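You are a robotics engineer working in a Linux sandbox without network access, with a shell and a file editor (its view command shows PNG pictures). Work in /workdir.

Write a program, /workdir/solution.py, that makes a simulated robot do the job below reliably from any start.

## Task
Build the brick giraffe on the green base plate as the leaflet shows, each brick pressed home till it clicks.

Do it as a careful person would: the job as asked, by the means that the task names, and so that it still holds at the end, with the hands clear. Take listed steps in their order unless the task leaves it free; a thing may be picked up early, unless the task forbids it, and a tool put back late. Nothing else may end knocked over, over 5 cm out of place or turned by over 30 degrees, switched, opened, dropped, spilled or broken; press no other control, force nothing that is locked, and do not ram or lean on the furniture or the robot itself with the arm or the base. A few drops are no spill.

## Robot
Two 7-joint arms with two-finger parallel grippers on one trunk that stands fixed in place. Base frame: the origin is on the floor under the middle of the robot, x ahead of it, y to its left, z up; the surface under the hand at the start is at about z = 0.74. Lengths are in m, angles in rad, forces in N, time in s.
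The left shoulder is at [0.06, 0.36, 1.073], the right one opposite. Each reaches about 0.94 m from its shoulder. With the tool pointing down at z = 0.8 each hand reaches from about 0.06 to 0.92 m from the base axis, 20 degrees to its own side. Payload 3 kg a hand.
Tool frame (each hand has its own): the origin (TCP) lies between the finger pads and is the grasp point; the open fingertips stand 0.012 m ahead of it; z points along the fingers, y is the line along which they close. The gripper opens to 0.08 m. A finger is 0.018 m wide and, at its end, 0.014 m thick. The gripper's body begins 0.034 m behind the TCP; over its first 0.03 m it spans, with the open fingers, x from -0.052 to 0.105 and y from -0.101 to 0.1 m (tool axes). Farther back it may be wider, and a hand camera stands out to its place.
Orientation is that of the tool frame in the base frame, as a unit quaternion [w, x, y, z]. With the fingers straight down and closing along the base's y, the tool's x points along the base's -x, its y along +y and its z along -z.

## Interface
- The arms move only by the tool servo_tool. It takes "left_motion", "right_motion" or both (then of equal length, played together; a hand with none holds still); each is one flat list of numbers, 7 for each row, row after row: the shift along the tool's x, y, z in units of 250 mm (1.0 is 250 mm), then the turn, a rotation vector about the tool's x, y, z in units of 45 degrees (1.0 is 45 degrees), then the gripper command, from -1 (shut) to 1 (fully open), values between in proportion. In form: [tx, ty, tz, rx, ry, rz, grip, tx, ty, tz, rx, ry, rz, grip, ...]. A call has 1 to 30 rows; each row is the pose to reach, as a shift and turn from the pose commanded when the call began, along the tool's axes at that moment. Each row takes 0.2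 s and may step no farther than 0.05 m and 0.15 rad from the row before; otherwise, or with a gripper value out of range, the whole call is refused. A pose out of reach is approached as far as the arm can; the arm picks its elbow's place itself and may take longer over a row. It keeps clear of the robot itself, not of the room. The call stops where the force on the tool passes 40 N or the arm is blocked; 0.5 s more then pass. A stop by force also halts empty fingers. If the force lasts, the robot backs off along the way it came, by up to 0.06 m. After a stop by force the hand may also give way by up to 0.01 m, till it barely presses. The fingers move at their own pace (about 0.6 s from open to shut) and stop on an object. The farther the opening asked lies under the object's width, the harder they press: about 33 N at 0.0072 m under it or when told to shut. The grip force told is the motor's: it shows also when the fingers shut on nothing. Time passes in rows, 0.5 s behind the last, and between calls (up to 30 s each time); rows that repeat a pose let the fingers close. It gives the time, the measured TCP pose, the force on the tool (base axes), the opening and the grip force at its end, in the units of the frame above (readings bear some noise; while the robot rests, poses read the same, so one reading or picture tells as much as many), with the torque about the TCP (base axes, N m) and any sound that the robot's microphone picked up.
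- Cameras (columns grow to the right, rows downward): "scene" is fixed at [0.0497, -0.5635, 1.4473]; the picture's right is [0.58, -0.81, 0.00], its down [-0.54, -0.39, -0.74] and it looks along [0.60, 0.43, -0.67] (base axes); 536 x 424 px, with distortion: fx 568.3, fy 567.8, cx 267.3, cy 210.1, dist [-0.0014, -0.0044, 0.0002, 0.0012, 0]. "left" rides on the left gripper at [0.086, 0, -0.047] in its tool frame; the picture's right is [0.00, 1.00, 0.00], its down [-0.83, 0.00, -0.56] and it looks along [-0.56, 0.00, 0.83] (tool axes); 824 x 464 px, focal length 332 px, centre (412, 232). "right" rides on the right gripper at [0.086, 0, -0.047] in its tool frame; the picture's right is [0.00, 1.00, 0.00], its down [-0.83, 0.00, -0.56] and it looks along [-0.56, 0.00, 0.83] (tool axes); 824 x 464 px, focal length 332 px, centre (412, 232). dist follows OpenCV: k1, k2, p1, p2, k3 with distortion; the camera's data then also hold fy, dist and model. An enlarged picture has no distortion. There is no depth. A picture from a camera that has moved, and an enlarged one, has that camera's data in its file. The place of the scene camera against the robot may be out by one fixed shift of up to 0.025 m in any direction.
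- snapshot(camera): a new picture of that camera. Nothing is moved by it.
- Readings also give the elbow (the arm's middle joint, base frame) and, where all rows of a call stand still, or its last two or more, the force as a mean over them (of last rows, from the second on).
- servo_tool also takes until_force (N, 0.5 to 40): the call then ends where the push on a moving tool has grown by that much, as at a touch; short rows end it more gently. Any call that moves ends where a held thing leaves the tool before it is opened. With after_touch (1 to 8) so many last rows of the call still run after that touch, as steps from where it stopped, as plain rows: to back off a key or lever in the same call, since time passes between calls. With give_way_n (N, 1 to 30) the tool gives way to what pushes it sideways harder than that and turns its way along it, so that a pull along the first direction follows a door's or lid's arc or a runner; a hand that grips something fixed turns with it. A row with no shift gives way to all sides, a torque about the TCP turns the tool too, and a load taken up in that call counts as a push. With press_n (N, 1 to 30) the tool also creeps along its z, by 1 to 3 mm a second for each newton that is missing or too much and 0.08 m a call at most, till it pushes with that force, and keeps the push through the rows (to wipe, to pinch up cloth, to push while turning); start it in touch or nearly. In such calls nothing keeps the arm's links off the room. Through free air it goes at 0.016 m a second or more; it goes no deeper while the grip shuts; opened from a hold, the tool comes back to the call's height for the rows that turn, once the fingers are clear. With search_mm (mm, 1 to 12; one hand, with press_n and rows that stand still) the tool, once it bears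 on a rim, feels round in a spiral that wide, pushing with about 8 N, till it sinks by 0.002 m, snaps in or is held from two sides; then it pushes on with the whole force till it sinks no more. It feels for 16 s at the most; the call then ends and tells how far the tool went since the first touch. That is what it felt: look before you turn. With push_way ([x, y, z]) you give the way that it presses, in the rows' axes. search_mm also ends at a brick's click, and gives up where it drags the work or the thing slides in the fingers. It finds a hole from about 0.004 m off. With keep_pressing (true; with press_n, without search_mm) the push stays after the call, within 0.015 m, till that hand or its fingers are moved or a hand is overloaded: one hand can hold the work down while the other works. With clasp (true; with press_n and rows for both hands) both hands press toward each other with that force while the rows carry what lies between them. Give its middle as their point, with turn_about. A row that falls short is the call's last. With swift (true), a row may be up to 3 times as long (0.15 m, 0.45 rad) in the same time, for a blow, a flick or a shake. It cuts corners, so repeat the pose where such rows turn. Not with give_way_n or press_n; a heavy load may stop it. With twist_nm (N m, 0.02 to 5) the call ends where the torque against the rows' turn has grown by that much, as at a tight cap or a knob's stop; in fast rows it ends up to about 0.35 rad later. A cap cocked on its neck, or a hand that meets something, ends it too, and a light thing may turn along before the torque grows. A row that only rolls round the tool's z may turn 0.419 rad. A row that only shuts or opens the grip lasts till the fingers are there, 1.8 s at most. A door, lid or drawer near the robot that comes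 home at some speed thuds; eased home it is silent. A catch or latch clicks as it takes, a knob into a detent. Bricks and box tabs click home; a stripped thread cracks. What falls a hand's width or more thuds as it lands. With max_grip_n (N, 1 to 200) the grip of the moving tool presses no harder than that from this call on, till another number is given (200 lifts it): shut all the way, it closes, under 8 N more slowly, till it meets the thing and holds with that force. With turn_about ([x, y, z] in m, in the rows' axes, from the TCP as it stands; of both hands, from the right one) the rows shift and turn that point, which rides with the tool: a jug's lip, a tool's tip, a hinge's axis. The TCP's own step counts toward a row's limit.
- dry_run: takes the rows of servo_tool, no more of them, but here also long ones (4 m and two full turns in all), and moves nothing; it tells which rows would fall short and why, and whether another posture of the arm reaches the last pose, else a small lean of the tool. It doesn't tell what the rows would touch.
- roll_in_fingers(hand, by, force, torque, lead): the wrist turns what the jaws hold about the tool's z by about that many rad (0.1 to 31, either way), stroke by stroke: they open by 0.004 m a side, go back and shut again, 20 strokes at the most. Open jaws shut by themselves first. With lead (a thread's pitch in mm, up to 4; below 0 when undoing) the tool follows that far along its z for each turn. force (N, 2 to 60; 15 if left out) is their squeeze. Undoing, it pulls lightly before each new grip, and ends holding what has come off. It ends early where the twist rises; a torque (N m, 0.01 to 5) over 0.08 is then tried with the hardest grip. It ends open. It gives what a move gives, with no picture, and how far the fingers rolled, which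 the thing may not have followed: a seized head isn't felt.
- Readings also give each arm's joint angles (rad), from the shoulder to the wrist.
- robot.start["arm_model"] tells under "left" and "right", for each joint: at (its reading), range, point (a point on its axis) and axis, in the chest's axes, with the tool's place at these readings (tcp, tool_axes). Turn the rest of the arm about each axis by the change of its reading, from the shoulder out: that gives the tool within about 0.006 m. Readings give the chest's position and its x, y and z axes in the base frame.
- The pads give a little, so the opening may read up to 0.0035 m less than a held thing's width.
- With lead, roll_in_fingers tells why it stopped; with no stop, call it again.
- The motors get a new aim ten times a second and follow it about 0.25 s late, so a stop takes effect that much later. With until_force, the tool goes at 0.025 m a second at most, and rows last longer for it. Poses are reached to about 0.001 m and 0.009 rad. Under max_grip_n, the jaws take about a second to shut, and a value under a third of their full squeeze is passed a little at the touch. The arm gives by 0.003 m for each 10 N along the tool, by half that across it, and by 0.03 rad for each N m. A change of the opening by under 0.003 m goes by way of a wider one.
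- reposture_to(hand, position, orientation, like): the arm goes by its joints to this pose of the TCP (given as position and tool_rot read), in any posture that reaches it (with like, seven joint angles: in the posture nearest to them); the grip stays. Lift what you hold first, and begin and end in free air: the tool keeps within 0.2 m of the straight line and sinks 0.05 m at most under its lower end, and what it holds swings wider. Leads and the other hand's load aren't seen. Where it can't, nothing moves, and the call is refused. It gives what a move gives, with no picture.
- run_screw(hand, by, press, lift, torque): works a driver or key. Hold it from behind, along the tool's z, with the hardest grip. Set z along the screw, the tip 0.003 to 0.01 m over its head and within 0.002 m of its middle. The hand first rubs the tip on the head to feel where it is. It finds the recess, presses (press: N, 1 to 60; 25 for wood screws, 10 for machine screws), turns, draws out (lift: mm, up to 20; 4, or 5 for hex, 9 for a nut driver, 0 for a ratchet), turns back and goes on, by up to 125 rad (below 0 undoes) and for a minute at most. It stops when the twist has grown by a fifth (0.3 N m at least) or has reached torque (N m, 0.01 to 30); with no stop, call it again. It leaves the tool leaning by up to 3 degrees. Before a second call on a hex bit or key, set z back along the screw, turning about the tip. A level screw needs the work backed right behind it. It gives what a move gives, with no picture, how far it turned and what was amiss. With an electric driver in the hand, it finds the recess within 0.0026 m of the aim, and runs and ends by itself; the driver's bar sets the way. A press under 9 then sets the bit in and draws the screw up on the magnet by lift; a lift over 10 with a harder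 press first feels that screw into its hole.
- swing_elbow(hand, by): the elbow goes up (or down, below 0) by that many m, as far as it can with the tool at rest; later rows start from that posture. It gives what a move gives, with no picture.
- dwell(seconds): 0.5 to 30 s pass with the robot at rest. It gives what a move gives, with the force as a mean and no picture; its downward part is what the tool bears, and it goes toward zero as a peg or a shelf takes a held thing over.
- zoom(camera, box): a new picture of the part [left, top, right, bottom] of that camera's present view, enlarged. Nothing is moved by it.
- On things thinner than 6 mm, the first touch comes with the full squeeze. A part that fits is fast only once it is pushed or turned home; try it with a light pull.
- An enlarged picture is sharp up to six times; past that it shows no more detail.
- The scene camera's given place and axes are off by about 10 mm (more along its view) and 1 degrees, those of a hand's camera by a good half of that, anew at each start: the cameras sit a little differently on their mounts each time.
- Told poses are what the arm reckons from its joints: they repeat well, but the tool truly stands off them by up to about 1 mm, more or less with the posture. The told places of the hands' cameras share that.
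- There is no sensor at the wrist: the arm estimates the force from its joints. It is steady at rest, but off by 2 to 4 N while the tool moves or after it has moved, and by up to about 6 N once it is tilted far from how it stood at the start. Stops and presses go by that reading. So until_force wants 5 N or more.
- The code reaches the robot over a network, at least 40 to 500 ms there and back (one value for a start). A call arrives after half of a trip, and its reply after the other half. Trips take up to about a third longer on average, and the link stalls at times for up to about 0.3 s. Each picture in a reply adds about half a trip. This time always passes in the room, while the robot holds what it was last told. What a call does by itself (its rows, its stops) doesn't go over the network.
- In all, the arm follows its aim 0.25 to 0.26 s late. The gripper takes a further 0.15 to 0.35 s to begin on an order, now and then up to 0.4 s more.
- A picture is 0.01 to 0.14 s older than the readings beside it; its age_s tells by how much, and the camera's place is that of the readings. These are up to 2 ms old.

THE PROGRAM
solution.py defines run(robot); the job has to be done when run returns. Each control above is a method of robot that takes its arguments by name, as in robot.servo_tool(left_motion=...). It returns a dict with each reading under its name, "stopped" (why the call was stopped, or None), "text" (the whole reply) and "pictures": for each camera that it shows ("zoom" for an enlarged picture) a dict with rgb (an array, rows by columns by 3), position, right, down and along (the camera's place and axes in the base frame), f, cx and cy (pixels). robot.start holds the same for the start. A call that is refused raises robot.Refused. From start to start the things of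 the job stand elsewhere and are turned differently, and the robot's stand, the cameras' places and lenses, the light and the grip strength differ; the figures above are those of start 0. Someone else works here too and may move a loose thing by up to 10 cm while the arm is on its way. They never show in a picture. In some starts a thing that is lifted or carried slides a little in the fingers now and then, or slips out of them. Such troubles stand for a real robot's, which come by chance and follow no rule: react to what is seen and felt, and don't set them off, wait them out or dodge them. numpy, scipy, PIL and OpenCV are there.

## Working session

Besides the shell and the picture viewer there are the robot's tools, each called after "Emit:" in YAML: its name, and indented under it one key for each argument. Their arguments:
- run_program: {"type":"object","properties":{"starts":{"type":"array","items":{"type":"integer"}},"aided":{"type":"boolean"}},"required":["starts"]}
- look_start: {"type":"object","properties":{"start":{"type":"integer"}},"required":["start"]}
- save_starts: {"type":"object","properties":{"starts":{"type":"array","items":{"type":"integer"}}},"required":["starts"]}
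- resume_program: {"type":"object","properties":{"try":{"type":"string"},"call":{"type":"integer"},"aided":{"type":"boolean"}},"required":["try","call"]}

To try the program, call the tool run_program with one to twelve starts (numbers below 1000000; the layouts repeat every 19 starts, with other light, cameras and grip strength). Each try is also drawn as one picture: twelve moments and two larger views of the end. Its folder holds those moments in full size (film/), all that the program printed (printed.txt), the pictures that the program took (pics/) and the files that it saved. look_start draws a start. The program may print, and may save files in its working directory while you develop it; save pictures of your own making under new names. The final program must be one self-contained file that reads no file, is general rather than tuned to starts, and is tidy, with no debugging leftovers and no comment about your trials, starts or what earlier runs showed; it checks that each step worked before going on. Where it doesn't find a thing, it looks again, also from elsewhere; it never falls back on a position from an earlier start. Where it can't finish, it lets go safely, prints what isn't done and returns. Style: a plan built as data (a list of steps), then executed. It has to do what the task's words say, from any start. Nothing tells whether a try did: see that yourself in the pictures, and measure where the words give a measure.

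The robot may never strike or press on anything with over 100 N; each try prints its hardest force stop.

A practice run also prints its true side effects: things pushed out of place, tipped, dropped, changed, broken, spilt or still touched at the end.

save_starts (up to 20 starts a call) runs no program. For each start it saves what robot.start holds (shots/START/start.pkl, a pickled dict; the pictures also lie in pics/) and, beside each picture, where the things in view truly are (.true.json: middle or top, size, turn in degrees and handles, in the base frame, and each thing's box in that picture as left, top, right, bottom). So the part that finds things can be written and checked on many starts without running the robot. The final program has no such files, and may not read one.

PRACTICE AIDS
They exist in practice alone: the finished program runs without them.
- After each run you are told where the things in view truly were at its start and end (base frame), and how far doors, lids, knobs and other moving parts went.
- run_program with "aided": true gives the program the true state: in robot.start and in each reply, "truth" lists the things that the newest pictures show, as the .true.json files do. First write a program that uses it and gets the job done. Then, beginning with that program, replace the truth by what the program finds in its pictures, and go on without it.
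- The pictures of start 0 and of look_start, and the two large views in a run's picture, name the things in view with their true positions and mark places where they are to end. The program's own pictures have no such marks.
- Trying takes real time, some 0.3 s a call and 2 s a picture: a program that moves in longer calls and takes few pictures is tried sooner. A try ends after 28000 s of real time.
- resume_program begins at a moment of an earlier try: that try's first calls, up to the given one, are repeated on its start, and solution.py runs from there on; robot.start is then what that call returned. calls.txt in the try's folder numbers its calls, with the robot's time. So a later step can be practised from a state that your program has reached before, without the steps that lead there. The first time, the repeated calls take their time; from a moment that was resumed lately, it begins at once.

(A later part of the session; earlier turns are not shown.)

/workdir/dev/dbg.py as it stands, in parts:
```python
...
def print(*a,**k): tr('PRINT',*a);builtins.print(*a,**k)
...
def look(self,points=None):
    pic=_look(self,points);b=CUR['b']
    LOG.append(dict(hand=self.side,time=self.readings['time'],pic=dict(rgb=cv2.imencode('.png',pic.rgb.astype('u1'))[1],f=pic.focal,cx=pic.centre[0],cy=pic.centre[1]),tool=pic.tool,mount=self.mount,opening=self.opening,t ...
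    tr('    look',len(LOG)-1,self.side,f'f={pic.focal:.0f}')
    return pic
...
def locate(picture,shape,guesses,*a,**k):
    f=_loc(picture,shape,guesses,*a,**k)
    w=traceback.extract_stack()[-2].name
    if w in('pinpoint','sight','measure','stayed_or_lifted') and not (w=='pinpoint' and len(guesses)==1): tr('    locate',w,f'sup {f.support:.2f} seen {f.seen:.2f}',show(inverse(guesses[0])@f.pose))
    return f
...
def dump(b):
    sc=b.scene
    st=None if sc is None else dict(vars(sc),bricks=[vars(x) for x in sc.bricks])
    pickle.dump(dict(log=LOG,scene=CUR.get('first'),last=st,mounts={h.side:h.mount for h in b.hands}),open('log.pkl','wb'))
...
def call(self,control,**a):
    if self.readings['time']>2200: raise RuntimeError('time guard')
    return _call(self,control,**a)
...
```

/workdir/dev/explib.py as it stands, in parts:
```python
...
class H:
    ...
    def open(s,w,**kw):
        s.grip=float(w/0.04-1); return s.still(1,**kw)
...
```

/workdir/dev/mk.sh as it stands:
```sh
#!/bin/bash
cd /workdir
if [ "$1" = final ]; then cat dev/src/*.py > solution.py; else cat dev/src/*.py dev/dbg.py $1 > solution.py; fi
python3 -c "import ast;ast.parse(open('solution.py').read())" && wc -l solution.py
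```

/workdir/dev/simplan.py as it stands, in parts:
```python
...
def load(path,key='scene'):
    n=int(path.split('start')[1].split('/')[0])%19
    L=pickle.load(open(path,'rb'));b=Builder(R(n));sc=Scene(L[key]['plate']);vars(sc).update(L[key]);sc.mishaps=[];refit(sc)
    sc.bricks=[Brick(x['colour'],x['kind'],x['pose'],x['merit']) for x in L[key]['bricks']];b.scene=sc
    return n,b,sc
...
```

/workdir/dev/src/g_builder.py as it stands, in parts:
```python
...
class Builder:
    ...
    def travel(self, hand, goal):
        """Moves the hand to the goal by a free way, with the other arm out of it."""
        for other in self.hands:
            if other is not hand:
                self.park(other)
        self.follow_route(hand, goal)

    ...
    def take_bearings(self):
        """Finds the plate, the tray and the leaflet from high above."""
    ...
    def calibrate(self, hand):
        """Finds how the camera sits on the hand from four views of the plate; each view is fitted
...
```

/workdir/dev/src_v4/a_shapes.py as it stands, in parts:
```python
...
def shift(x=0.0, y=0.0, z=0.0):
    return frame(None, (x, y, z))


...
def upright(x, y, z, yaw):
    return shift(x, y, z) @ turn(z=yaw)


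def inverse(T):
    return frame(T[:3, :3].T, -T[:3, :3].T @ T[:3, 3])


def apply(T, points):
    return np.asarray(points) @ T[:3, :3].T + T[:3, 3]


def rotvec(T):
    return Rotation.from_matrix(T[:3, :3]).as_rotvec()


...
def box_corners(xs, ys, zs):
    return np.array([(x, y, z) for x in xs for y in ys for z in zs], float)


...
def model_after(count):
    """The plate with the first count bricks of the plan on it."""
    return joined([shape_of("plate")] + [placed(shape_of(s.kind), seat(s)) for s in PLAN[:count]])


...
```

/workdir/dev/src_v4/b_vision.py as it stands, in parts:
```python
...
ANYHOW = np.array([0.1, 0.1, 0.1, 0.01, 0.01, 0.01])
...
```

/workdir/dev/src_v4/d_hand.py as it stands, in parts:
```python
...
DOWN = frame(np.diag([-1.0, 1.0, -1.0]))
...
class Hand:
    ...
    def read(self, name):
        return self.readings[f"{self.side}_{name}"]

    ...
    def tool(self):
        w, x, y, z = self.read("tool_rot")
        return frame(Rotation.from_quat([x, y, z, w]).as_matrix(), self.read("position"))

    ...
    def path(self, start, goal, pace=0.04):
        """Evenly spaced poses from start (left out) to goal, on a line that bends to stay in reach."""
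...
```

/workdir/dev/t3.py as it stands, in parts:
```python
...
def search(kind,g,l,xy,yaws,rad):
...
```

```bash
cd /workdir && for r in 017_start43 017_start55 016_start13; do echo == $r; for t in $(grep -B14 -- '-> caught True' runs/$r/trace.txt | grep -- '-> set_on False' | awk '{print $1}'); do awk -v t=$t '$1>=t-3 && $1<=t+20' runs/$r/trace.txt | grep -v -e " look " | sed 's/  */ /g; s/tilt/t/g' | cut -c1-150 | grep -v "locate measure" | head -14; echo; done; done | head -70; sed -n 1,5p runs/017_start55/calls.txt; grep -n " 70[3-9]\.\| 71[0-9]\." runs/017_start55/calls.txt | cut -c1-250
```

```text
== 017_start43
 505.2 play r 7 {'until_force': 6} [ 709.4 -152.6 874.3] h-0.8 t0.6 err [1.1 0.3 5.8] F [-0.4 0. -0.3] op 0.0312 g 23.0 STOP stopped in row 7 (right h
 505.2 -> lower rel [-0.3 1.1 4.3] r[-0.2 0.3 -0.3]
 507.6 play r 8 {'press_n': 20} [ 709. -152.3 873.6] h-0.8 t0.4 err [-0.4 0.3 -0.7] F [-0.2 -1. 20.3] op 0.0312 g 23.2 
 507.6 -> set_on False rel [-0.4 0.5 3.9] r[ 0.1 -0.6 -0.4]
 507.6 caught 
 509.6 play r 5 [ 706.8 -153.5 873.8] h-0.8 t0.5 err [ -2.2 -1.2 -12.8] F [ 1. 0.4 -3.1] op 0.0312 g 23.1 
 511.4 play r 5 [ 709. -152. 887.7] h-0.8 t0.8 err [0. 0.3 1.1] F [ 0.9 -1.2 -1.6] op 0.0312 g 23.1 
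 511.4 locate stayed_or_lifted sup 0.13 seen 4.29 [ 3.8 -0.3 -0.8] r[ 0. -0. -0.3]
 511.4 locate stayed_or_lifted sup 0.74 seen 4.04 [-0.1 1.5 0.9] r[ 0.5 -0.2 -0.1]
 517.8 play r 10 {'until_force': 6} [ 709.8 -152.5 872.8] h-0.8 t0.7 err [ 0.8 -0.2 1.2] F [-0.4 -0.2 3.2] op 0.0312 g 23.3 
 520.1 play r 8 {'press_n': 30} [ 709.5 -152.6 869.2] h-0.8 t1.4 err [-0.3 -0.1 -3.6] F [ 0. -2.4 28.7] op 0.0312 g 22.9 HEARD click
 520.1 -> caught True
 520.1 press_home 
 523.8 play r 4 [ 706.1 -153. 896.3] h-0.7 t0.6 err [ -3.4 -0.4 -17.9] F [ 1.4 -0.5 -1.3] op 0.0432 g 0.1 

== 017_start55
 261.2 play l 7 {'until_force': 6} [456.4 -50.4 797.2] h-88.5 t0.5 err [ 0.8 -0.3 6. ] F [-1.9 -0.8 2.1] op 0.0311 g 24.0 STOP stopped in row 5 (left 
 261.2 -> lower rel [0.2 0.8 4.5] r[-0.2 0.4 -0.1]
 263.6 play l 8 {'press_n': 20} [456.5 -50.7 796.7] h-88.5 t0.4 err [ 0.1 -0.3 -0.5] F [-1.7 1.5 20.1] op 0.0311 g 23.5 
 263.6 -> set_on False rel [0.5 0.7 4.3] r[-1. 0.2 -0.1]
 263.6 caught 
 266.0 play l 5 [455.5 -49.6 801. ] h-88.5 t0.5 err [-1. 1.1 -8.7] F [ 0.9 0.7 -0.5] op 0.0311 g 24.0 HEARD click
 267.6 play l 4 [456.3 -49.7 809.4] h-88.5 t0.7 err [-0.2 1. -0.3] F [-0.4 -0.2 -2.1] op 0.0311 g 24.1 
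 267.6 locate stayed_or_lifted sup 0.10 seen 1.84 [-1.9 7.2 0. ] r[-0. -0. 0.1]
 267.6 locate stayed_or_lifted sup 0.76 seen 1.42 [0.3 0.5 3.5] r[-0.4 0.6 0. ]
 271.9 play l 9 {'until_force': 6} [456. -51. 794.5] h-88.5 t0.5 err [-0.5 -0.3 -0.2] F [1. 0.2 0.2] op 0.0311 g 24.6 
 274.3 play l 8 {'press_n': 30} [456.2 -51.2 792.4] h-88.5 t0.1 err [ 0.2 -0.2 -2.1] F [-5.4 6.7 29.5] op 0.0311 g 24.3 
 274.3 -> caught True
 274.3 press_home 
 277.4 play l 4 [454.4 -49. 823.4] h-88.5 t0.6 err [ -1.8 2.2 -14. ] F [0.8 0.2 0.5] op 0.043 g 0.0 

 703.1 play r 7 {'until_force': 6} [ 455.4 -113.1 892.7] h1.5 t0.5 err [ 0.4 -0.3 5.9] F [0.5 1.7 0.7] op 0.0311 g 24.1 STOP stopped in row 7 (right h
 703.1 -> lower rel [1. 0.3 4.4] r[-0.3 -0.1 -0. ]
 705.5 play r 8 {'press_n': 20} [ 455.5 -113. 892.3] h1.4 t0.9 err [ 0.1 0.1 -0.4] F [ 0.2 -1.4 19.5] op 0.0311 g 23.8 
 705.5 -> set_on False rel [0.6 0.1 4.4] r[-0.1 0.7 -0.1]
 705.5 caught 
 707.9 play r 5 [ 453.7 -113.2 895.1] h1.5 t0.3 err [ -1.8 -0.2 -10.2] F [ 1.3 2.9 -1.9] op 0.0311 g 24.2 
 709.5 play r 4 [ 455.9 -113.7 905.8] h1.5 t0.9 err [ 0.4 -0.7 0.5] F [ 0.8 1.1 -1.2] op 0.0311 g 24.0 
 709.5 locate stayed_or_lifted sup 0.21 seen 4.32 [ 0.9 0. -0.5] r[-0. 0. -0.1]
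 709.5 locate stayed_or_lifted sup 0.76 seen 4.05 [-0.5 -0.1 4.5] r[-0.2 0.5 -0. ]
 716.7 play r 9 {'until_force': 6} [ 455.9 -112.7 890.5] h1.5 t0.9 err [0.4 0.3 0.2] F [ 0.9 0.7 -0.4] op 0.0311 g 24.2 
 719.2 play r 8 {'press_n': 30} [ 455.2 -112.1 888. ] h1.5 t1.2 err [-0.7 0.6 -2.5] F [-4.4 -0.3 30.1] op 0.0311 g 24.3 
 719.2 -> caught True
 719.2 press_home 
 722.2 play r 4 [ 453.3 -114.4 920. ] h1.5 t1.2 err [ -1.9 -2.3 -13. ] F [ 0.6 2. -0.4] op 0.043 g 0.1 

== 016_start13
 1043.1 play l 7 {'until_force': 6} [592.7 -69.9 834.9] h-161.7 t0.4 err [ 0.5 -0.7 5.8] F [-1.1 0.3 0. ] op 0.031 g 24.8 STOP stopped in row 7 (left 
 1043.1 -> lower rel [-0.3 0.8 4.3] r[ 0.1 0. -0.2]
 1045.6 play l 8 {'press_n': 30} [592.6 -70. 834.5] h-161.7 t0.7 err [-0.1 -0.1 -0.4] F [-3.8 1.9 30.4] op 0.0312 g 25.1 
 1045.6 -> set_on False rel [-0.3 0.8 4.1] r[-0.3 0.1 -0.2]
 1045.6 caught 
 1048.1 play l 5 [591.5 -69.1 833.4] h-161.8 t0.8 err [ -1.1 0.9 -14.1] F [-0.4 -0.2 5.9] op 0.0312 g 24.9 
 1050.0 play l 5 [590.6 -68.6 843.7] h-161.7 t0.4 err [-2. 1.4 -3.8] F [ 0.2 1.9 -1.2] op 0.0312 g 25.7 
 1051.5 play l 3 [593.4 -70.4 848.1] h-161.7 t0.4 err [ 0.8 -0.4 0.6] F [-0.9 1.2 -2.1] op 0.0312 g 25.0 
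 1051.5 locate stayed_behind sup 0.22 seen 1.46 [ 4.6 6. -0.2] r[ 0. -0. 0.6]
 1051.5 locate stayed_behind sup 0.85 seen 1.43 [-0.5 1. 0.7] r[ 0.2 0.2 -0.3]
 1057.4 play l 9 {'until_force': 6} [592.8 -70. 833.6] h-161.7 t0.9 err [0.2 0. 1.1] F [-0.3 0.9 1.9] op 0.0312 g 25.3 
 1059.9 play l 8 {'press_n': 30} [592.6 -70. 830.3] h-161.7 t1.5 err [-0.2 0. -3.3] F [-0.3 -0.2 28.5] op 0.0312 g 25.1 HEARD click
 1059.9 -> caught True
 1059.9 press_home 

1 2.1 s servo_tool
2 4.8 s servo_tool
3 5.2 s snapshot
4 8.7 s snapshot
5 14.6 s servo_tool
286:286 703.1 s servo_tool
287:287 705.5 s servo_tool
288:288 705.9 s zoom
289:289 707.9 s servo_tool
290:290 709.5 s servo_tool
291:291 709.8 s snapshot
292:292 716.7 s servo_tool
293:293 719.2 s servo_tool
294:294 719.5 s zoom
```

```bash
cd /workdir/dev && cat > t40.py <<'EOF'
import re,glob,sys,numpy as np
np.set_printoptions(precision=2,suppress=True)
def vec(s): return np.array([float(x) for x in s.split()])
rows=[]
for f in sorted(sum([glob.glob(f'/workdir/runs/{p}/trace.txt') for p in sys.argv[1:]],[])):
    L=open(f).read().split('\n');step=-1;R=[]
    for i,l in enumerate(L):
        m=re.search(r'carry_out =+ (\d+)',l)
        if m: step=int(m[1])
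        if '-> lower rel' in l:
            rel=vec(re.search(r'rel \[(.*?)\]',l)[1]);pl=[x for x in L[max(0,i-14):i] if ' play ' in x][-3:]
            if 'play' not in L[i-1] or 'play' not in L[i-2]: continue
            e=[vec(re.search(r'err \[(.*?)\]',x)[1]) for x in pl]
            so=next((x for x in L[i:i+12] if '-> set_on' in x),None)
            if so is None: continue
            R.append((step,'True' in so,*e[0][:2],*e[1][:2],*e[2][:2],*rel))
    R=np.array(R,float);rows.append(R)
    print(f.split('/')[-2],len(R),'miss',int((R[:,1]==0).sum()),'rms hover,+9,touch',[round(float(np.sqrt((R[:,k:k+2]**2).mean())),2) for k in (2,4,6)],'corr',round(np.corrcoef(R[:,4:6].ravel(),R[:,6:8].ravel())[0,1],2),round(np.corrcoef(R[:,4:6].ravel(),R[:,2:4].ravel())[0,1],2),'mean touch',R[:,6:8].mean(0))
R=np.vstack(rows)
print('all',len(R),(R[:,1]==0).mean())
for k in (0,1):
    A=np.column_stack([R[:,2+k],R[:,4+k],np.ones(len(R))]);c=np.linalg.lstsq(A,R[:,6+k],rcond=None)[0]
    print('regress',c,'rms before',R[:,6+k].std(),'after',(R[:,6+k]-A@c).std())
d=np.abs(R[:,8:10]).max(1)
for a,b in zip(np.arange(0,1.6,.2),np.arange(.2,1.8,.2)):
    m=(d>=a-1e-6)&(d<b-1e-6)
    if m.any(): print(f'{a:.1f}-{b:.1f} n {m.sum()} hit {R[m,1].mean():.2f}')
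EOF
python3 t40.py '014_*' '017_*'
```

```text
014_start19 25 miss 5 rms hover,+9,touch [0.69, 0.47, 0.42] corr -0.41 -0.27 mean touch [ 0.24 -0.02]
014_start20 23 miss 3 rms hover,+9,touch [0.64, 0.37, 0.4] corr -0.25 -0.31 mean touch [ 0.16 -0.03]
014_start22 25 miss 5 rms hover,+9,touch [0.68, 0.37, 0.36] corr -0.34 -0.13 mean touch [0.27 0.07]
014_start23 23 miss 3 rms hover,+9,touch [0.78, 0.43, 0.46] corr -0.43 -0.34 mean touch [ 0.33 -0.  ]
014_start25 24 miss 4 rms hover,+9,touch [0.67, 0.4, 0.37] corr -0.42 -0.31 mean touch [ 0.17 -0.12]
014_start29 26 miss 6 rms hover,+9,touch [0.74, 0.46, 0.46] corr -0.4 -0.22 mean touch [ 0.35 -0.04]
014_start32 25 miss 5 rms hover,+9,touch [0.62, 0.45, 0.41] corr -0.43 -0.23 mean touch [ 0.18 -0.1 ]
014_start40 23 miss 3 rms hover,+9,touch [0.66, 0.45, 0.42] corr -0.39 -0.39 mean touch [0.25 0.02]
014_start54 23 miss 4 rms hover,+9,touch [0.75, 0.39, 0.4] corr -0.44 -0.34 mean touch [0.37 0.05]
014_start56 22 miss 2 rms hover,+9,touch [0.74, 0.41, 0.42] corr -0.33 -0.36 mean touch [0.22 0.05]
017_start43 25 miss 6 rms hover,+9,touch [0.6, 0.38, 0.51] corr -0.41 -0.44 mean touch [0.35 0.18]
017_start45 23 miss 3 rms hover,+9,touch [0.64, 0.53, 0.4] corr -0.48 -0.47 mean touch [0.11 0.06]
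017_start46 21 miss 1 rms hover,+9,touch [0.63, 0.37, 0.35] corr -0.4 -0.04 mean touch [0.09 0.  ]
017_start47 28 miss 8 rms hover,+9,touch [0.77, 0.41, 0.37] corr -0.1 -0.09 mean touch [ 0.18 -0.12]
017_start49 23 miss 3 rms hover,+9,touch [0.77, 0.45, 0.41] corr -0.41 -0.46 mean touch [ 0.21 -0.1 ]
017_start50 28 miss 8 rms hover,+9,touch [0.54, 0.44, 0.41] corr -0.64 -0.36 mean touch [0.23 0.06]
017_start52 24 miss 4 rms hover,+9,touch [0.76, 0.48, 0.46] corr -0.51 -0.44 mean touch [0.32 0.03]
017_start53 23 miss 3 rms hover,+9,touch [0.6, 0.39, 0.38] corr -0.05 -0.38 mean touch [ 0.22 -0.03]
017_start55 26 miss 8 rms hover,+9,touch [0.54, 0.44, 0.42] corr -0.46 -0.35 mean touch [0.32 0.02]
017_start73 25 miss 5 rms hover,+9,touch [0.56, 0.38, 0.38] corr -0.32 -0.28 mean touch [ 0.28 -0.11]
all 485 0.18350515463917524
regress [-0.05 -0.37  0.26] rms before 0.36278431079499107 after 0.3318896823044682
regress [-0.15 -0.49 -0.02] rms before 0.3868353360453339 after 0.33312502856306736
0.0-0.2 n 42 hit 0.90
0.2-0.4 n 141 hit 0.93
0.4-0.6 n 133 hit 0.90
0.6-0.8 n 102 hit 0.72
0.8-1.0 n 39 hit 0.54
1.0-1.2 n 21 hit 0.48
1.2-1.4 n 6 hit 0.50
1.4-1.6 n 1 hit 0.00
```

```bash
cd /workdir/dev && cat >> t40.py <<'EOF'
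z=R[:,10];horn=R[:,0]>=18
for name,sel in (('bricks',~horn),('horns',horn)):
    print(name)
    for a in np.r_[-2,np.arange(2.4,5.0,.2)]:
        b=a+.2 if a>0 else 2.4
        m=(z>=a-1e-6)&(z<b-1e-6)&sel
        if m.any(): print(f'  {a:.1f}-{b:.1f} hit {int(R[m,1].sum())} miss {int((1-R[m,1]).sum())}')
print([(int(s),int((R[:,0]==s).sum()),int(((R[:,0]==s)&(R[:,1]==0)).sum())) for s in range(20)])
EOF
python3 t40.py '014_*' '017_*' | tail -32
```

```text
0.2-0.4 n 141 hit 0.93
0.4-0.6 n 133 hit 0.90
0.6-0.8 n 102 hit 0.72
0.8-1.0 n 39 hit 0.54
1.0-1.2 n 21 hit 0.48
1.2-1.4 n 6 hit 0.50
1.4-1.6 n 1 hit 0.00
bricks
  -2.0-2.4 hit 6 miss 0
  2.4-2.6 hit 26 miss 0
  2.6-2.8 hit 45 miss 0
  2.8-3.0 hit 62 miss 0
  3.0-3.2 hit 83 miss 0
  3.2-3.4 hit 53 miss 2
  3.4-3.6 hit 36 miss 3
  3.6-3.8 hit 19 miss 9
  3.8-4.0 hit 8 miss 11
  4.0-4.2 hit 5 miss 14
  4.2-4.4 hit 9 miss 13
  4.4-4.6 hit 1 miss 4
  4.6-4.8 hit 1 miss 6
  4.8-5.0 hit 1 miss 3
horns
  -2.0-2.4 hit 34 miss 0
  2.4-2.6 hit 1 miss 0
  3.8-4.0 hit 2 miss 1
  4.0-4.2 hit 0 miss 4
  4.2-4.4 hit 0 miss 4
  4.4-4.6 hit 0 miss 3
  4.6-4.8 hit 0 miss 6
  4.8-5.0 hit 0 miss 3
[(0, 24, 4), (1, 25, 5), (2, 24, 4), (3, 22, 3), (4, 22, 2), (5, 22, 2), (6, 25, 5), (7, 21, 1), (8, 25, 5), (9, 25, 5), (10, 22, 2), (11, 24, 5), (12, 23, 3), (13, 26, 7), (14, 25, 5), (15, 23, 3), (16, 24, 4), (17, 21, 1), (18, 36, 16), (19, 26, 7)]
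```

```bash
cd /workdir/dev && cat t29.py; python3 t29.py 'runs/017_*' 2>&1 | cut -c1-170 | tail -40; python3 t40.py '017_*' | tail -1
```

```text
import re,sys,glob,numpy as np
np.set_printoptions(suppress=True,precision=1,linewidth=200)
def vec(s): return np.array(s.split(),float)
def R(a): a=np.radians(a);return np.array([[np.cos(a),-np.sin(a)],[np.sin(a),np.cos(a)]])
for r in sorted(glob.glob(sys.argv[1])):
    step=-1;out=[]
    for l in open(r+'/trace.txt'):
        m=re.search(r'======== (\d+)',l)
        if m: step=int(m.group(1));k=0
        if step<18: continue
        m=re.search(r'locate sight sup (\S+) seen (\S+) \[(.*?)\]',l)
        if m: sup=m.group(1);dm=vec(m.group(3))
        m=re.search(r'-> sight plate \[(.*?)\] h(\S+) .*grip \[(.*?)\] h(\S+)',l)
        if m: ph=float(m.group(2));g=vec(m.group(3));gh=float(m.group(4));g[:2]=g[:2]@R(gh)
        m=re.search(r"play (\w) \d+ (\{.*?\})? ?\[(.*?)\] h(\S+) tilt(\S+) err \[(.*?)\] F \[(.*?)\] op",l)
        if m: side=m.group(1);th=float(m.group(4));F=vec(m.group(7))
        if m and "'until_force': 9" in l: F0=F
        m=re.search(r'-> lower rel \[(.*?)\]',l)
        if m: low=vec(m.group(1));low[:2]=low[:2]@R(th-ph)
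        m=re.search(r'-> set_on (\w+) rel \[(.*?)\]',l)
        if m:
            e=vec(m.group(2));e[:2]=e[:2]@R(th-ph);dm[:2]=dm[:2]@R(th-ph)
            print(r[5:],step,side,k,f'h{(th-ph+180)%360-180:5.0f}',m.group(1)[0],'grip',g,'sup',sup,'dm',dm,'low',low,'end',e,'F',(F-F0)[:2]@R(th));k+=1
[(0, 11, 1), (1, 13, 3), (2, 13, 3), (3, 12, 3), (4, 11, 1), (5, 11, 1), (6, 12, 2), (7, 10, 0), (8, 11, 1), (9, 12, 2), (10, 12, 2), (11, 10, 1), (12, 11, 1), (13, 16, 7), (14, 14, 4), (15, 10, 0), (16, 10, 0), (17, 11, 1), (18, 23, 13), (19, 13, 3)]
```

```bash
cd /workdir && python3 dev/t29.py 'runs/017_*' 2>&1 | sed 's/  */ /g; s/\[ /[/g' | cut -c1-150 | tail -40
```

```text
017_start43 18 r 0 h 90 F grip [0.1 0. 17.6] sup 0.64 dm [0.2 -0.2 -0.5] low [1.1 0.5 4.6] end [0.3 0.4 4.3] F [0.5 -0.3]
017_start43 18 r 1 h 90 F grip [-0.1 -0. 17.8] sup 0.66 dm [0.5 -0.4 -0.6] low [0.3 0.9 4.7] end [-0.5 1. 4.7] F [-0.1 1.4]
017_start43 18 r 2 h 90 F grip [-0.1 -0. 17.8] sup 0.65 dm [-0.4 0. 0.1] low [-0. -0.6 4.8] end [-0.5 -0.4 4.8] F [-0.5 1. ]
017_start43 18 r 3 h 90 F grip [-0.1 -0. 17.8] sup 0.63 dm [-0.6 0.2 0.3] low [0.4 0.7 4.7] end [-0.1 0.9 4.6] F [-0. 1.6]
017_start43 18 r 4 h 90 T grip [-0.1 -0. 17.8] sup 0.62 dm [-0.3 -0.1 0.4] low [0.2 0.3 0.3] end [-0. 0.3 -0.1] F [1.5 -1.9]
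017_start43 19 r 0 h -90 T grip [0.7 0. 17.9] sup 0.64 dm [-0.3 -0.3 0.9] low [0.5 0.1 0.3] end [0.2 -0.4 -0.8] F [0.9 1.1]
017_start45 18 l 0 h -90 T grip [-0.5 -0.4 18.9] sup 0.68 dm [0.8 -0. 0.1] low [0.6 -0.2 -0.1] end [0.5 -0. -0.2] F [1.4 -0.4]
017_start45 19 r 0 h -90 T grip [0.1 -0.1 17.9] sup 0.68 dm [0.8 0.1 -0.3] low [-0.5 0.5 0.4] end [-0.6 0.4 0.2] F [-0.6 -3.6]
017_start46 18 l 0 h 180 T grip [0.5 -0.4 17.8] sup 0.76 dm [-1.6 0.3 0.1] low [0.5 0.5 0.5] end [0.1 -0.2 0.3] F [1.5 2.3]
017_start46 19 l 0 h -90 T grip [0.5 -0.4 18.3] sup 0.71 dm [0.7 0.1 -0.4] low [0. 0.5 0.8] end [0.2 0.4 0.7] F [-1.4 1.1]
017_start47 18 l 0 h -90 F grip [0.1 -0.6 18.1] sup 0.69 dm [-0.4 0.6 -0.5] low [0.4 -0.8 4.7] end [0.3 -0.6 4.7] F [1.5 -1.8]
017_start47 18 l 1 h -90 F grip [0.1 -0.6 18.1] sup 0.73 dm [0. -0.3 0.6] low [-0.6 -0.2 3.9] end [-0.6 -0.2 4. ] F [-0.3 1.4]
017_start47 18 l 2 h -90 F grip [0.2 -0.6 18. ] sup 0.75 dm [-0. 0.5 -0.3] low [-0.1 0.8 4.3] end [0.7 0.4 3.8] F [-1.3 1. ]
017_start47 18 l 3 h -90 F grip [0.1 -0.6 18. ] sup 0.72 dm [0.8 -0.1 0.1] low [0.6 -0.6 4.1] end [0.7 -0.6 4.1] F [-2.3 -1.6]
017_start47 18 l 4 h -90 F grip [0.2 -0.6 18. ] sup 0.72 dm [0.2 -0.2 -0.4] low [-0.7 -0.1 4.3] end [-0.1 -0.2 3.9] F [-2.4 1.6]
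017_start47 18 l 5 h -90 F grip [0.3 -0.6 17.9] sup 0.68 dm [0.1 -0.1 0.1] low [0.3 -0.7 4.3] end [0.1 -0.5 4.3] F [0.5 1.3]
017_start47 18 l 6 h -90 T grip [0.5 -0.6 17.8] sup 0.73 dm [0.1 -0.1 0.3] low [-0.1 0.5 3.9] end [-0.7 0.7 0.2] F [1. -0.8]
017_start47 19 l 0 h -90 F grip [-1.1 -0.6 18.2] sup 0.72 dm [-0.5 0.1 -1. ] low [0. 0. 4.8] end [-0.3 -0.1 5. ] F [0.1 -0. ]
017_start47 19 l 1 h -90 T grip [-1.1 -0.6 18.2] sup 0.69 dm [0.9 0.4 0.5] low [-0.3 0.2 0.9] end [-0.3 0.1 0.2] F [0.9 0.4]
017_start49 18 l 0 h 90 F grip [0.6 0. 18. ] sup 0.64 dm [-0.1 -0.7 -0.3] low [0.7 -0.6 4.6] end [0.5 -0.2 4.4] F [0.7 -0.7]
017_start49 18 l 1 h 90 T grip [0.5 0. 18.2] sup 0.64 dm [0.1 -0.1 0.3] low [0.1 0.2 0.3] end [0.2 0.2 0.1] F [-0.5 1.1]
017_start49 19 l 0 h -90 T grip [0.5 -0.1 17.8] sup 0.64 dm [0.8 0.1 0.3] low [-1. -0.2 1.1] end [-0.6 -0.1 0.1] F [-0.9 -0.9]
017_start50 18 r 0 h 0 T grip [0.7 0.1 18.2] sup 0.69 dm [0.7 -1.4 0.7] low [0.3 -0.2 -0.3] end [0.3 0.3 -0.5] F [-0.9 -1.6]
017_start50 19 r 0 h -90 T grip [-0.4 0.1 18.3] sup 0.63 dm [0.4 -0.3 -0.7] low [0.3 0. 0.8] end [0.2 0.1 -0.1] F [1.4 0.4]
017_start52 18 l 0 h -90 T grip [0.7 -0.4 17.6] sup 0.74 dm [0.2 -0.2 0.7] low [0.3 -0.1 -0. ] end [0.5 -0. -0.2] F [0.8 0.4]
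017_start52 19 l 0 h -90 T grip [0.6 -0.5 17.3] sup 0.72 dm [0.7 -0.3 -0.7] low [1.3 0.1 0.5] end [1.1 0.2 0.4] F [-1.4 -0.7]
017_start53 18 r 0 h -0 F grip [0.2 -0.1 18.1] sup 0.64 dm [-0.3 -0.2 -0.1] low [-0.8 -0.3 4.1] end [-0.8 -0.4 3.9] F [0.5 0.3]
017_start53 18 r 1 h -0 T grip [0.3 0. 18.1] sup 0.64 dm [0.3 0.3 -0.5] low [-0.6 -0. 0.4] end [-0.5 -0.4 0.2] F [0. 1.1]
017_start53 19 r 0 h -90 F grip [0.3 0.1 17.8] sup 0.64 dm [-0. -0.6 0.5] low [-1. -0.1 4.4] end [-0.8 -0.2 4.5] F [-0.7 0.4]
017_start53 19 r 1 h -90 T grip [0.5 0.1 17.7] sup 0.62 dm [-0. -0.3 0.3] low [0.4 -0.4 0.6] end [0.2 -0.2 -0.2] F [-0.4 0.8]
017_start55 18 l 0 h 0 T grip [1.3 -0.2 17.2] sup 0.74 dm [0.6 -0.2 -0.1] low [0.1 0.3 0.7] end [0.1 0.2 0.5] F [-1.4 2.7]
017_start55 19 l 0 h -90 F grip [0.3 -0.2 17.6] sup 0.70 dm [-0.6 0. 0.5] low [-0.1 0.5 4. ] end [0. 0.8 3.8] F [2.2 -3.1]
017_start55 19 l 1 h -90 T grip [0.3 -0.2 17.6] sup 0.67 dm [0.2 -0.3 0.2] low [-0.1 -0.2 0.7] end [-0.2 -0.3 -0.6] F [0.9 0.7]
017_start73 18 l 0 h -90 F grip [-0.1 -0.3 19. ] sup 0.71 dm [0.7 -0.2 -0.1] low [0.7 0.2 4.4] end [0.6 0.4 4.3] F [0.1 -0.5]
017_start73 18 l 1 h -90 T grip [-0.1 -0.3 19. ] sup 0.68 dm [-0.7 0.5 0.1] low [0.8 0.5 1.1] end [0.7 0.4 -0.1] F [-1.5 -0.7]
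017_start73 19 l 0 h -90 T grip [1.2 -0.3 18. ] sup 0.70 dm [0.4 0.5 0.2] low [0.1 0.1 0.2] end [-0.1 -0.2 -0.1] F [0.8 -1.3]
```

```bash
cd /workdir && cat > dev/exp9.py <<'EOF'

# how does the servo error behave?  the commanded pose is tracked from the start
def run(robot):
    b=Builder(robot);h=b.hands[0];cmd=[h.tool];out=[]
    def go(poses,tag,**o):
        rows=[]
        for T in poses:
            s=inverse(cmd[0])@T;rows+=[*s[:3,3]/0.25,*rotvec(s)/(np.pi/4),1]
        r=h.call(robot.servo_tool,left_motion=[float(v) for v in rows],**o);cmd[0]=poses[-1]
        e=(h.tool-cmd[0])[:3,3]*1e3;out.append((tag,e,np.degrees(rotvec(inverse(cmd[0])@h.tool)),h.read('joint angles'),r['stopped']))
    P=upright(0.55,0.05,0.95,1.2)@DOWN
    go(h.path(cmd[0],P)+[P],'arrive')
    for k in range(4): go([P]*3,'still')
    for k in range(1,13): go([shift(z=-0.001*k)@P],'1mm')
    Q=cmd[0]
    for k in range(1,13): go([shift(z=-0.0003*k)@Q],'0.3mm')
    for k in range(6):
        go([shift(z=0.02)@P]*2,'up');go([shift(z=z)@P for z in (0.011,0,0)],'down fast')
    for k in range(6):
        go([shift(z=0.02)@P]*2,'up');go([shift(z=z)@P for z in np.linspace(0.0185,0,13)],'down slow',until_force=9)
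    for k in range(6):
        go([shift(z=0.02)@P]*2,'up');go([shift(z=z)@P for z in (0.011,*[0]*14)],'down wait')
    for tag in dict.fromkeys(o[0] for o in out):
        builtins.print(tag,' '.join(f'({o[1][0]:.1f},{o[1][1]:.1f},{o[1][2]:.1f})' for o in out if o[0]==tag and tag!='up'))
    pickle.dump(out,open('servo.pkl','wb'))
EOF
dev/mk.sh dev/exp9.py
```

```text
1955 solution.py
```

Emit:
run_program:
  starts: [16]

```text
start 16: the program ran to its end; ended at 95 s after 65 calls; force stops 0; side effects: none; picture: runs/018_start16/film.png
truly, at the start (base frame, m): green base plate middle [0.569, 0.134, 0.754], turned 3.0 degrees; black two-by-two brick middle [0.483, 0.024, 0.761], turned 175.0 degrees; black two-by-two brick middle [0.715, -0.238, 0.761], turned 62.0 degrees; light green two-by-two brick middle [0.485, -0.155, 0.761], turned 31.0 degrees; yellow two-by-two brick middle [0.669, -0.037, 0.761], turned 60.0 degrees; yellow two-by-two brick middle [0.564, -0.039, 0.761], turned 141.0 degrees; yellow two-by-two brick middle [0.623, 0.51, 0.752], turned -175.0 degrees; yellow two-by-two brick middle [0.452, -0.036, 0.761], turned -1.0 degrees; yellow two-by-six brick middle [0.529, 0.368, 0.761], turned -89.0 degrees; yellow two-by-two sloped brick middle [0.718, 0.212, 0.761], turned 4.0 degrees; brown two-by-two brick middle [0.717, 0.495, 0.752], turned -116.0 degrees; yellow two-by-two brick middle [0.607, 0.349, 0.761], turned 97.0 degrees; yellow two-by-two sloped brick middle [0.634, 0.421, 0.761], turned 113.0 degrees; brown two-by-two brick middle [0.691, -0.154, 0.761], turned 88.0 degrees; yellow two-by-two brick middle [0.693, 0.049, 0.761], turned -168.0 degrees; brown two-by-two brick middle [0.471, 0.275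, 0.761], turned 95.0 degrees
truly, at the end (base frame, m): green base plate middle [0.569, 0.134, 0.754], turned 3.0 degrees; black two-by-two brick middle [0.483, 0.024, 0.761], turned 175.0 degrees; black two-by-two brick middle [0.715, -0.238, 0.761], turned 62.0 degrees; light green two-by-two brick middle [0.485, -0.155, 0.761], turned 31.0 degrees; yellow two-by-two brick middle [0.669, -0.037, 0.761], turned 60.0 degrees; yellow two-by-two brick middle [0.564, -0.039, 0.761], turned 141.0 degrees; yellow two-by-two brick middle [0.623, 0.51, 0.752], turned -175.0 degrees; yellow two-by-two brick middle [0.452, -0.036, 0.761], turned -1.0 degrees; yellow two-by-six brick middle [0.529, 0.368, 0.761], turned -89.0 degrees; yellow two-by-two sloped brick middle [0.718, 0.212, 0.761], turned 4.0 degrees; brown two-by-two brick middle [0.717, 0.495, 0.752], turned -116.0 degrees; yellow two-by-two brick middle [0.607, 0.349, 0.761], turned 97.0 degrees; yellow two-by-two sloped brick middle [0.634, 0.421, 0.761], turned 113.0 degrees; brown two-by-two brick middle [0.691, -0.154, 0.761], turned 88.0 degrees; yellow two-by-two brick middle [0.693, 0.049, 0.761], turned -168.0 degrees; brown two-by-two brick middle [0.471, 0.275, 0.761], turned 95.0 degrees
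arrive (-28.0,115.5,27.5)
still (-27.8,116.2,27.5) (-27.8,116.2,27.5) (-27.8,116.2,27.5) (-27.8,116.2,27.5)
1mm (-27.6,116.0,27.7) (-27.8,116.3,27.7) (-27.9,115.8,27.7) (-27.9,115.8,27.6) (-27.9,115.8,27.6) (-27.8,115.9,27.8) (-27.9,115.9,27.5) (-27.9,115.8,27.5) (-28.2,115.5,27.8) (-28.1,115.7,27.7) (-27.9,115.8,27.6) (-28.1,115.6,27.7)
0.3mm (-27.9,115.8,26.7) (-27.8,115.7,27.4) (-27.8,115.8,26.9) (-27.8,115.8,27.2) (-27.8,115.8,27.5) (-27.8,115.8,27.8) (-27.8,115.8,27.1) (-27.8,115.8,27.4) (-27.8,115.8,27.7) (-27.9,115.7,27.2) (-27.9,115.7,27.5) (-27.9,115.7,27.8)
up 
down fast (-28.4,115.9,27.5) (-28.7,115.7,27.5) (-28.4,115.9,27.8) (-28.4,115.9,27.2) (-28.5,116.1,27.5) (-28.6,116.3,27.2)
down slow (-28.1,115.5,27.9) (-28.2,115.6,27.5) (-28.3,115.7,27.2) (-28.4,115.6,27.2) (-28.5,115.9,27.4) (-28.5,115.9,27.3)
down wait (-28.3,116.0,27.9) (-28.6,115.9,27.5) (-28.3,116.3,27.5) (-28.3,116.1,27.8) (-28.4,116.4,27.4) (-28.0,116.0,27.2)
```

```bash
cd /workdir && python3 -c "
import pickle,numpy as np
np.set_printoptions(suppress=True,precision=1,linewidth=200)
o=pickle.load(open('runs/018_start16/servo.pkl','rb'))
print(o[0][4])
j0=np.array(o[4][3])
for t,e,r,j,s in o[4:29]: print(t,e-o[4][1],r,(np.array(j)-j0)*1e3)
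"
```

```text
None
still [0. 0. 0.] [-0.1 -0.1 18.7] [0. 0. 0. 0. 0. 0. 0.]
1mm [ 0.2 -0.2  0.2] [-0.1 -0.1 18.7] [ 0.  0. -4.  0.  0. -4.  0.]
1mm [0.  0.1 0.2] [-0.1 -0.1 18.7] [ 2.  2. -6.  0. -1. -5.  0.]
1mm [-0.1 -0.4  0.2] [-0.1 -0.1 18.9] [  7. -35.   0.  -2. -29.  21.  16.]
1mm [-0.1 -0.4  0.1] [-0.1 -0.1 18.7] [  7. -35.  -4.   0. -31.  19.  16.]
1mm [-0.1 -0.4  0.1] [-0.1 -0.1 18.7] [  9. -35.  -6.   0. -31.  16.  18.]
1mm [ 0.  -0.3  0.3] [-0.1 -0.1 18.7] [  9. -35.  -9.   0. -33.  14.  18.]
1mm [-0.1 -0.3  0. ] [-0.1 -0.1 18.7] [ 10. -35. -11.   2. -34.  12.  18.]
1mm [-0.1 -0.4  0. ] [-0.1 -0.1 18.7] [ 10. -35. -13.   2. -36.  10.  18.]
1mm [-0.4 -0.7  0.3] [-0.1 -0.1 18.9] [ 16. -72.  -7.   0. -62.  37.  34.]
1mm [-0.3 -0.5  0.2] [-0.2 -0.1 18.7] [ 17. -70. -11.   0. -64.  35.  34.]
1mm [-0.1 -0.4  0.1] [-0.1 -0.1 18.7] [ 17. -70. -13.   2. -66.  33.  34.]
1mm [-0.3 -0.6  0.2] [-0.2 -0.1 18.7] [ 17. -70. -14.   2. -68.  31.  34.]
0.3mm [-0.1 -0.4 -0.8] [-0.2 -0.1 18.7] [ 19. -70. -18.   2. -68.  30.  35.]
0.3mm [ 0.  -0.5 -0.1] [-0.1 -0.1 18.7] [ 19. -70. -16.   2. -68.  30.  34.]
0.3mm [ 0.  -0.4 -0.6] [-0.2 -0.1 18.7] [ 19. -70. -19.   3. -69.  28.  35.]
0.3mm [ 0.  -0.4 -0.3] [-0.1 -0.1 18.7] [ 19. -70. -19.   3. -69.  28.  35.]
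0.3mm [ 0.  -0.4 -0. ] [-0.1 -0.1 18.7] [ 19. -70. -19.   3. -69.  28.  35.]
0.3mm [ 0.  -0.4  0.3] [-0.1 -0.1 18.7] [ 19. -70. -19.   3. -69.  28.  35.]
0.3mm [ 0.  -0.4 -0.4] [-0.1 -0.1 18.7] [ 19. -70. -21.   3. -71.  26.  35.]
0.3mm [ 0.  -0.4 -0.1] [-0.1 -0.1 18.7] [ 19. -70. -21.   3. -69.  26.  35.]
0.3mm [ 0.  -0.4  0.2] [-0.1 -0.1 18.7] [ 19. -70. -21.   3. -71.  26.  35.]
0.3mm [-0.1 -0.5 -0.3] [-0.1 -0.1 18.7] [ 21. -70. -23.   5. -71.  23.  35.]
0.3mm [-0.1 -0.5  0. ] [-0.1 -0.1 18.7] [ 21. -70. -23.   5. -71.  23.  35.]
0.3mm [-0.1 -0.5  0.3] [-0.1 -0.1 18.7] [ 21. -70. -23.   5. -71.  23.  35.]
```

```bash
cd /workdir && cat > dev/exp9.py <<'EOF'

# is the joint step in the aim or in the reading?
def run(robot):
    b=Builder(robot);b.take_bearings();h=b.hands[0];b.calibrate(h);sc=b.scene
    b.travel(h,shift(z=0.06)@sc.plate@DOWN);model=model_after(0);first=None;c=np.zeros(3)
    for k in range(24):
        d=np.array([0.0003,0.0002,0.0003])
        h.call(robot.servo_tool,left_motion=[*map(float,d/0.25),0,0,0,1]);c+=h.tool[:3,:3]@d
        pic=h.look(apply(sc.plate,box_corners((-.05,.05),(-.04,.04),(0,))))
        fit=locate(pic,model,[sc.plate],0.004,ANYHOW)
        true=sc.plate@inverse(fit.pose)@h.tool
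        if first is None: first=(h.tool[:3,3]-c,true[:3,3]-c)
        builtins.print('told',np.round((h.tool[:3,3]-c-first[0])*1e3,2),'seen',np.round((true[:3,3]-c-first[1])*1e3,2))
EOF
dev/mk.sh dev/exp9.py
```

```text
1943 solution.py
```

Emit:
run_program:
  starts: [16]

```text
start 16: the program ran to its end; ended at 74 s after 64 calls; force stops 0; side effects: none; picture: runs/019_start16/film.png
truly, at the start (base frame, m): green base plate middle [0.569, 0.134, 0.754], turned 3.0 degrees; black two-by-two brick middle [0.483, 0.024, 0.761], turned 175.0 degrees; black two-by-two brick middle [0.715, -0.238, 0.761], turned 62.0 degrees; light green two-by-two brick middle [0.485, -0.155, 0.761], turned 31.0 degrees; yellow two-by-two brick middle [0.669, -0.037, 0.761], turned 60.0 degrees; yellow two-by-two brick middle [0.564, -0.039, 0.761], turned 141.0 degrees; yellow two-by-two brick middle [0.623, 0.51, 0.752], turned -175.0 degrees; yellow two-by-two brick middle [0.452, -0.036, 0.761], turned -1.0 degrees; yellow two-by-six brick middle [0.529, 0.368, 0.761], turned -89.0 degrees; yellow two-by-two sloped brick middle [0.718, 0.212, 0.761], turned 4.0 degrees; brown two-by-two brick middle [0.717, 0.495, 0.752], turned -116.0 degrees; yellow two-by-two brick middle [0.607, 0.349, 0.761], turned 97.0 degrees; yellow two-by-two sloped brick middle [0.634, 0.421, 0.761], turned 113.0 degrees; brown two-by-two brick middle [0.691, -0.154, 0.761], turned 88.0 degrees; yellow two-by-two brick middle [0.693, 0.049, 0.761], turned -168.0 degrees; brown two-by-two brick middle [0.471, 0.275, 0.761], turned 95.0 degrees
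truly, at the end (base frame, m): green base plate middle [0.569, 0.134, 0.754], turned 3.0 degrees; black two-by-two brick middle [0.483, 0.024, 0.761], turned 175.0 degrees; black two-by-two brick middle [0.715, -0.238, 0.761], turned 62.0 degrees; light green two-by-two brick middle [0.485, -0.155, 0.761], turned 31.0 degrees; yellow two-by-two brick middle [0.669, -0.037, 0.761], turned 60.0 degrees; yellow two-by-two brick middle [0.564, -0.039, 0.761], turned 141.0 degrees; yellow two-by-two brick middle [0.452, -0.036, 0.761], turned -1.0 degrees; yellow two-by-six brick middle [0.529, 0.368, 0.761], turned -89.0 degrees; yellow two-by-two sloped brick middle [0.718, 0.212, 0.761], turned 4.0 degrees; yellow two-by-two brick middle [0.607, 0.349, 0.761], turned 97.0 degrees; brown two-by-two brick middle [0.691, -0.154, 0.761], turned 88.0 degrees; yellow two-by-two brick middle [0.693, 0.049, 0.761], turned -168.0 degrees; brown two-by-two brick middle [0.471, 0.275, 0.761], turned 95.0 degrees; yellow two-by-two brick middle [0.46, 0.347, 0.761], turned -130.0 degrees; yellow two-by-three brick middle [0.58, -0.193, 0.761], turned -47.0 degrees; yellow two-by-three sloped brick middle [0.58, 0.025, 0.761], turned 67.0 degrees
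told [0. 0. 0.] seen [0. 0. 0.]
told [ 0.41 -0.28  0.3 ] seen [ 0.38 -0.2   0.28]
told [-0.38 -0.07 -0.3 ] seen [-0.05 -0.1  -0.24]
told [ 0.13 -0.25  0.3 ] seen [ 0.47 -0.29  0.37]
told [-0.46  0.06 -0.5 ] seen [-0.2  -0.03 -0.42]
told [-0.04 -0.12 -0.11] seen [ 0.16 -0.25 -0.07]
told [ 0.27 -0.3   0.19] seen [ 0.47 -0.42  0.23]
told [-0.42 -0.09 -0.51] seen [-0.17 -0.18 -0.52]
told [-0.01 -0.27 -0.21] seen [ 0.15 -0.38 -0.19]
told [ 0.2  -0.46  0.09] seen [ 0.45 -0.56  0.1 ]
told [-0.19 -0.34  0.49] seen [-0.13 -0.38  0.45]
told [ 0.02 -0.62 -0.31] seen [ 0.18 -0.53 -0.4 ]
told [ 0.33 -0.81  0.09] seen [ 0.47 -0.72  0.  ]
told [-0.36 -0.39  0.39] seen [-0.11 -0.51  0.35]
told [ 0.05 -0.58 -0.61] seen [ 0.15 -0.64 -0.5 ]
told [ 0.36 -0.86 -0.21] seen [ 0.5  -0.86 -0.11]
told [-0.22 -0.74  0.08] seen [-0.08 -0.63  0.21]
told [ 0.09 -0.93  0.28] seen [ 0.22 -0.81  0.46]
told [-0.4  -0.71 -0.42] seen [-0.37 -0.62 -0.26]
told [-0.09 -0.9  -0.12] seen [-0.09 -0.77  0.07]
told [ 0.22 -1.08  0.28] seen [ 0.22 -0.97  0.37]
told [-0.27 -0.66 -0.32] seen [-0.45 -0.73 -0.4 ]
told [ 0.14 -0.95  0.08] seen [-0.07 -0.93 -0.03]
told [ 0.45 -1.13  0.28] seen [ 0.24 -1.14  0.27]
```

```bash
cd /workdir && cat > solution.py <<'EOF'
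import time
def run(robot):
    def say(tag,r): print(tag,r.get('time'),r.get('right_position'),r.get('right_contact_force'),'heard' in r,r.get('heard'))
    say('start',robot.start)
    r=robot.snapshot(camera='right');say('snap',r);print(sorted(k for k in r if not k.startswith('left')));print(r['text'][-300:])
    say('still',robot.servo_tool(right_motion=[0,0,0,0,0,0,-1]))
    for k in range(6): say('up',robot.servo_tool(right_motion=[0,0,-0.003/0.25,0,0,0,-1]))
EOF
```

```text
(no output)
```

Emit:
resume_program:
  try: "017_start55"
  call: 288

```text
start 55: the program ran to its end; ended at 714 s after 8 calls; force stops 0; side effects: giraffe is still touched; picture: runs/020_start55/film.png
truly, at the start (base frame, m): green base plate middle [0.457, -0.098, 0.754], turned 91.0 degrees; black two-by-two brick middle [0.583, -0.048, 0.761], turned 21.0 degrees; black two-by-two brick middle [0.393, -0.395, 0.761], turned 166.0 degrees; light green two-by-two brick middle [0.293, -0.411, 0.752], turned -27.0 degrees; yellow two-by-two brick middle [0.592, -0.388, 0.761], turned 179.0 degrees; yellow two-by-two brick middle [0.563, -0.327, 0.761], turned 153.0 degrees; yellow two-by-two brick middle [0.343, -0.007, 0.761], turned -146.0 degrees; yellow two-by-two brick middle [0.512, -0.43, 0.761], turned -151.0 degrees; yellow two-by-six brick middle [0.505, 0.066, 0.761], turned 173.0 degrees; yellow two-by-two sloped brick middle [0.341, 0.051, 0.761], turned -97.0 degrees; brown two-by-two brick middle [0.295, 0.32, 0.752], turned -109.0 degrees; yellow two-by-two brick middle [0.594, 0.017, 0.761], turned 160.0 degrees; yellow two-by-two sloped brick middle [0.482, 0.183, 0.761], turned -155.0 degrees; brown two-by-two brick middle [0.344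, -0.149, 0.761], turned 177.0 degrees; yellow two-by-two brick middle [0.427, 0.153, 0.761], turned -43.0 degrees; brown two-by-two brick middle [0.548, -0.111, 0.761], turned 147.0 degrees
truly, at the end (base frame, m): green base plate middle [0.453, -0.098, 0.767], turned 91.0 degrees; black two-by-two brick middle [0.452, -0.05, 0.779], turned 1.0 degrees; black two-by-two brick middle [0.454, -0.114, 0.779], turned -179.0 degrees; light green two-by-two brick middle [0.423, -0.163, 0.779], turned 1.0 degrees; yellow two-by-two brick middle [0.454, -0.114, 0.895], turned -179.0 degrees; yellow two-by-two brick middle [0.454, -0.114, 0.799], turned -179.0 degrees; yellow two-by-two brick middle [0.452, -0.05, 0.818], turned -179.0 degrees; yellow two-by-two brick middle [0.454, -0.114, 0.818], turned -179.0 degrees; yellow two-by-six brick middle [0.453, -0.082, 0.837], turned 91.0 degrees; yellow two-by-two sloped brick middle [0.453, -0.082, 0.875], turned 91.0 degrees; brown two-by-two brick middle [0.295, 0.32, 0.752], turned -109.0 degrees; yellow two-by-two brick middle [0.452, -0.05, 0.799], turned -179.0 degrees; yellow two-by-two sloped brick middle [0.452, -0.05, 0.856], turned 91.0 degrees; brown two-by-two brick middle [0.453, -0.082, 0.856], turned 91.0 degrees; yellow two-by-two brick middle [0.454, -0.114, 0.856], turned 1.0 degrees; brown two-by-two brick middle [0.454, -0.114, 0.875], turned 91.0 degrees
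start 705.9 [0.4552, -0.1126, 0.8881] [0.9, 0.2, 12.7] True click
snap None None None False None
['pictures', 'stopped', 'taken', 'text']
taken
still 707.5 [0.4551, -0.1126, 0.8881] [1.8, 1.1, 11.9] False None
up 708.6 [0.4552, -0.1127, 0.8881] [1.2, 3.2, 7.3] False None
up 709.6 [0.4544, -0.1129, 0.888] [2.3, 1.6, 1.1] False None
up 710.7 [0.4538, -0.114, 0.891] [1.1, 1.1, -2.2] False None
up 711.7 [0.4536, -0.114, 0.894] [0.1, 1.0, -2.8] False None
up 712.7 [0.4538, -0.114, 0.8973] [-0.5, 1.0, -4.1] False None
up 713.7 [0.4542, -0.1138, 0.9003] [0.5, 0.2, -2.0] False None
```

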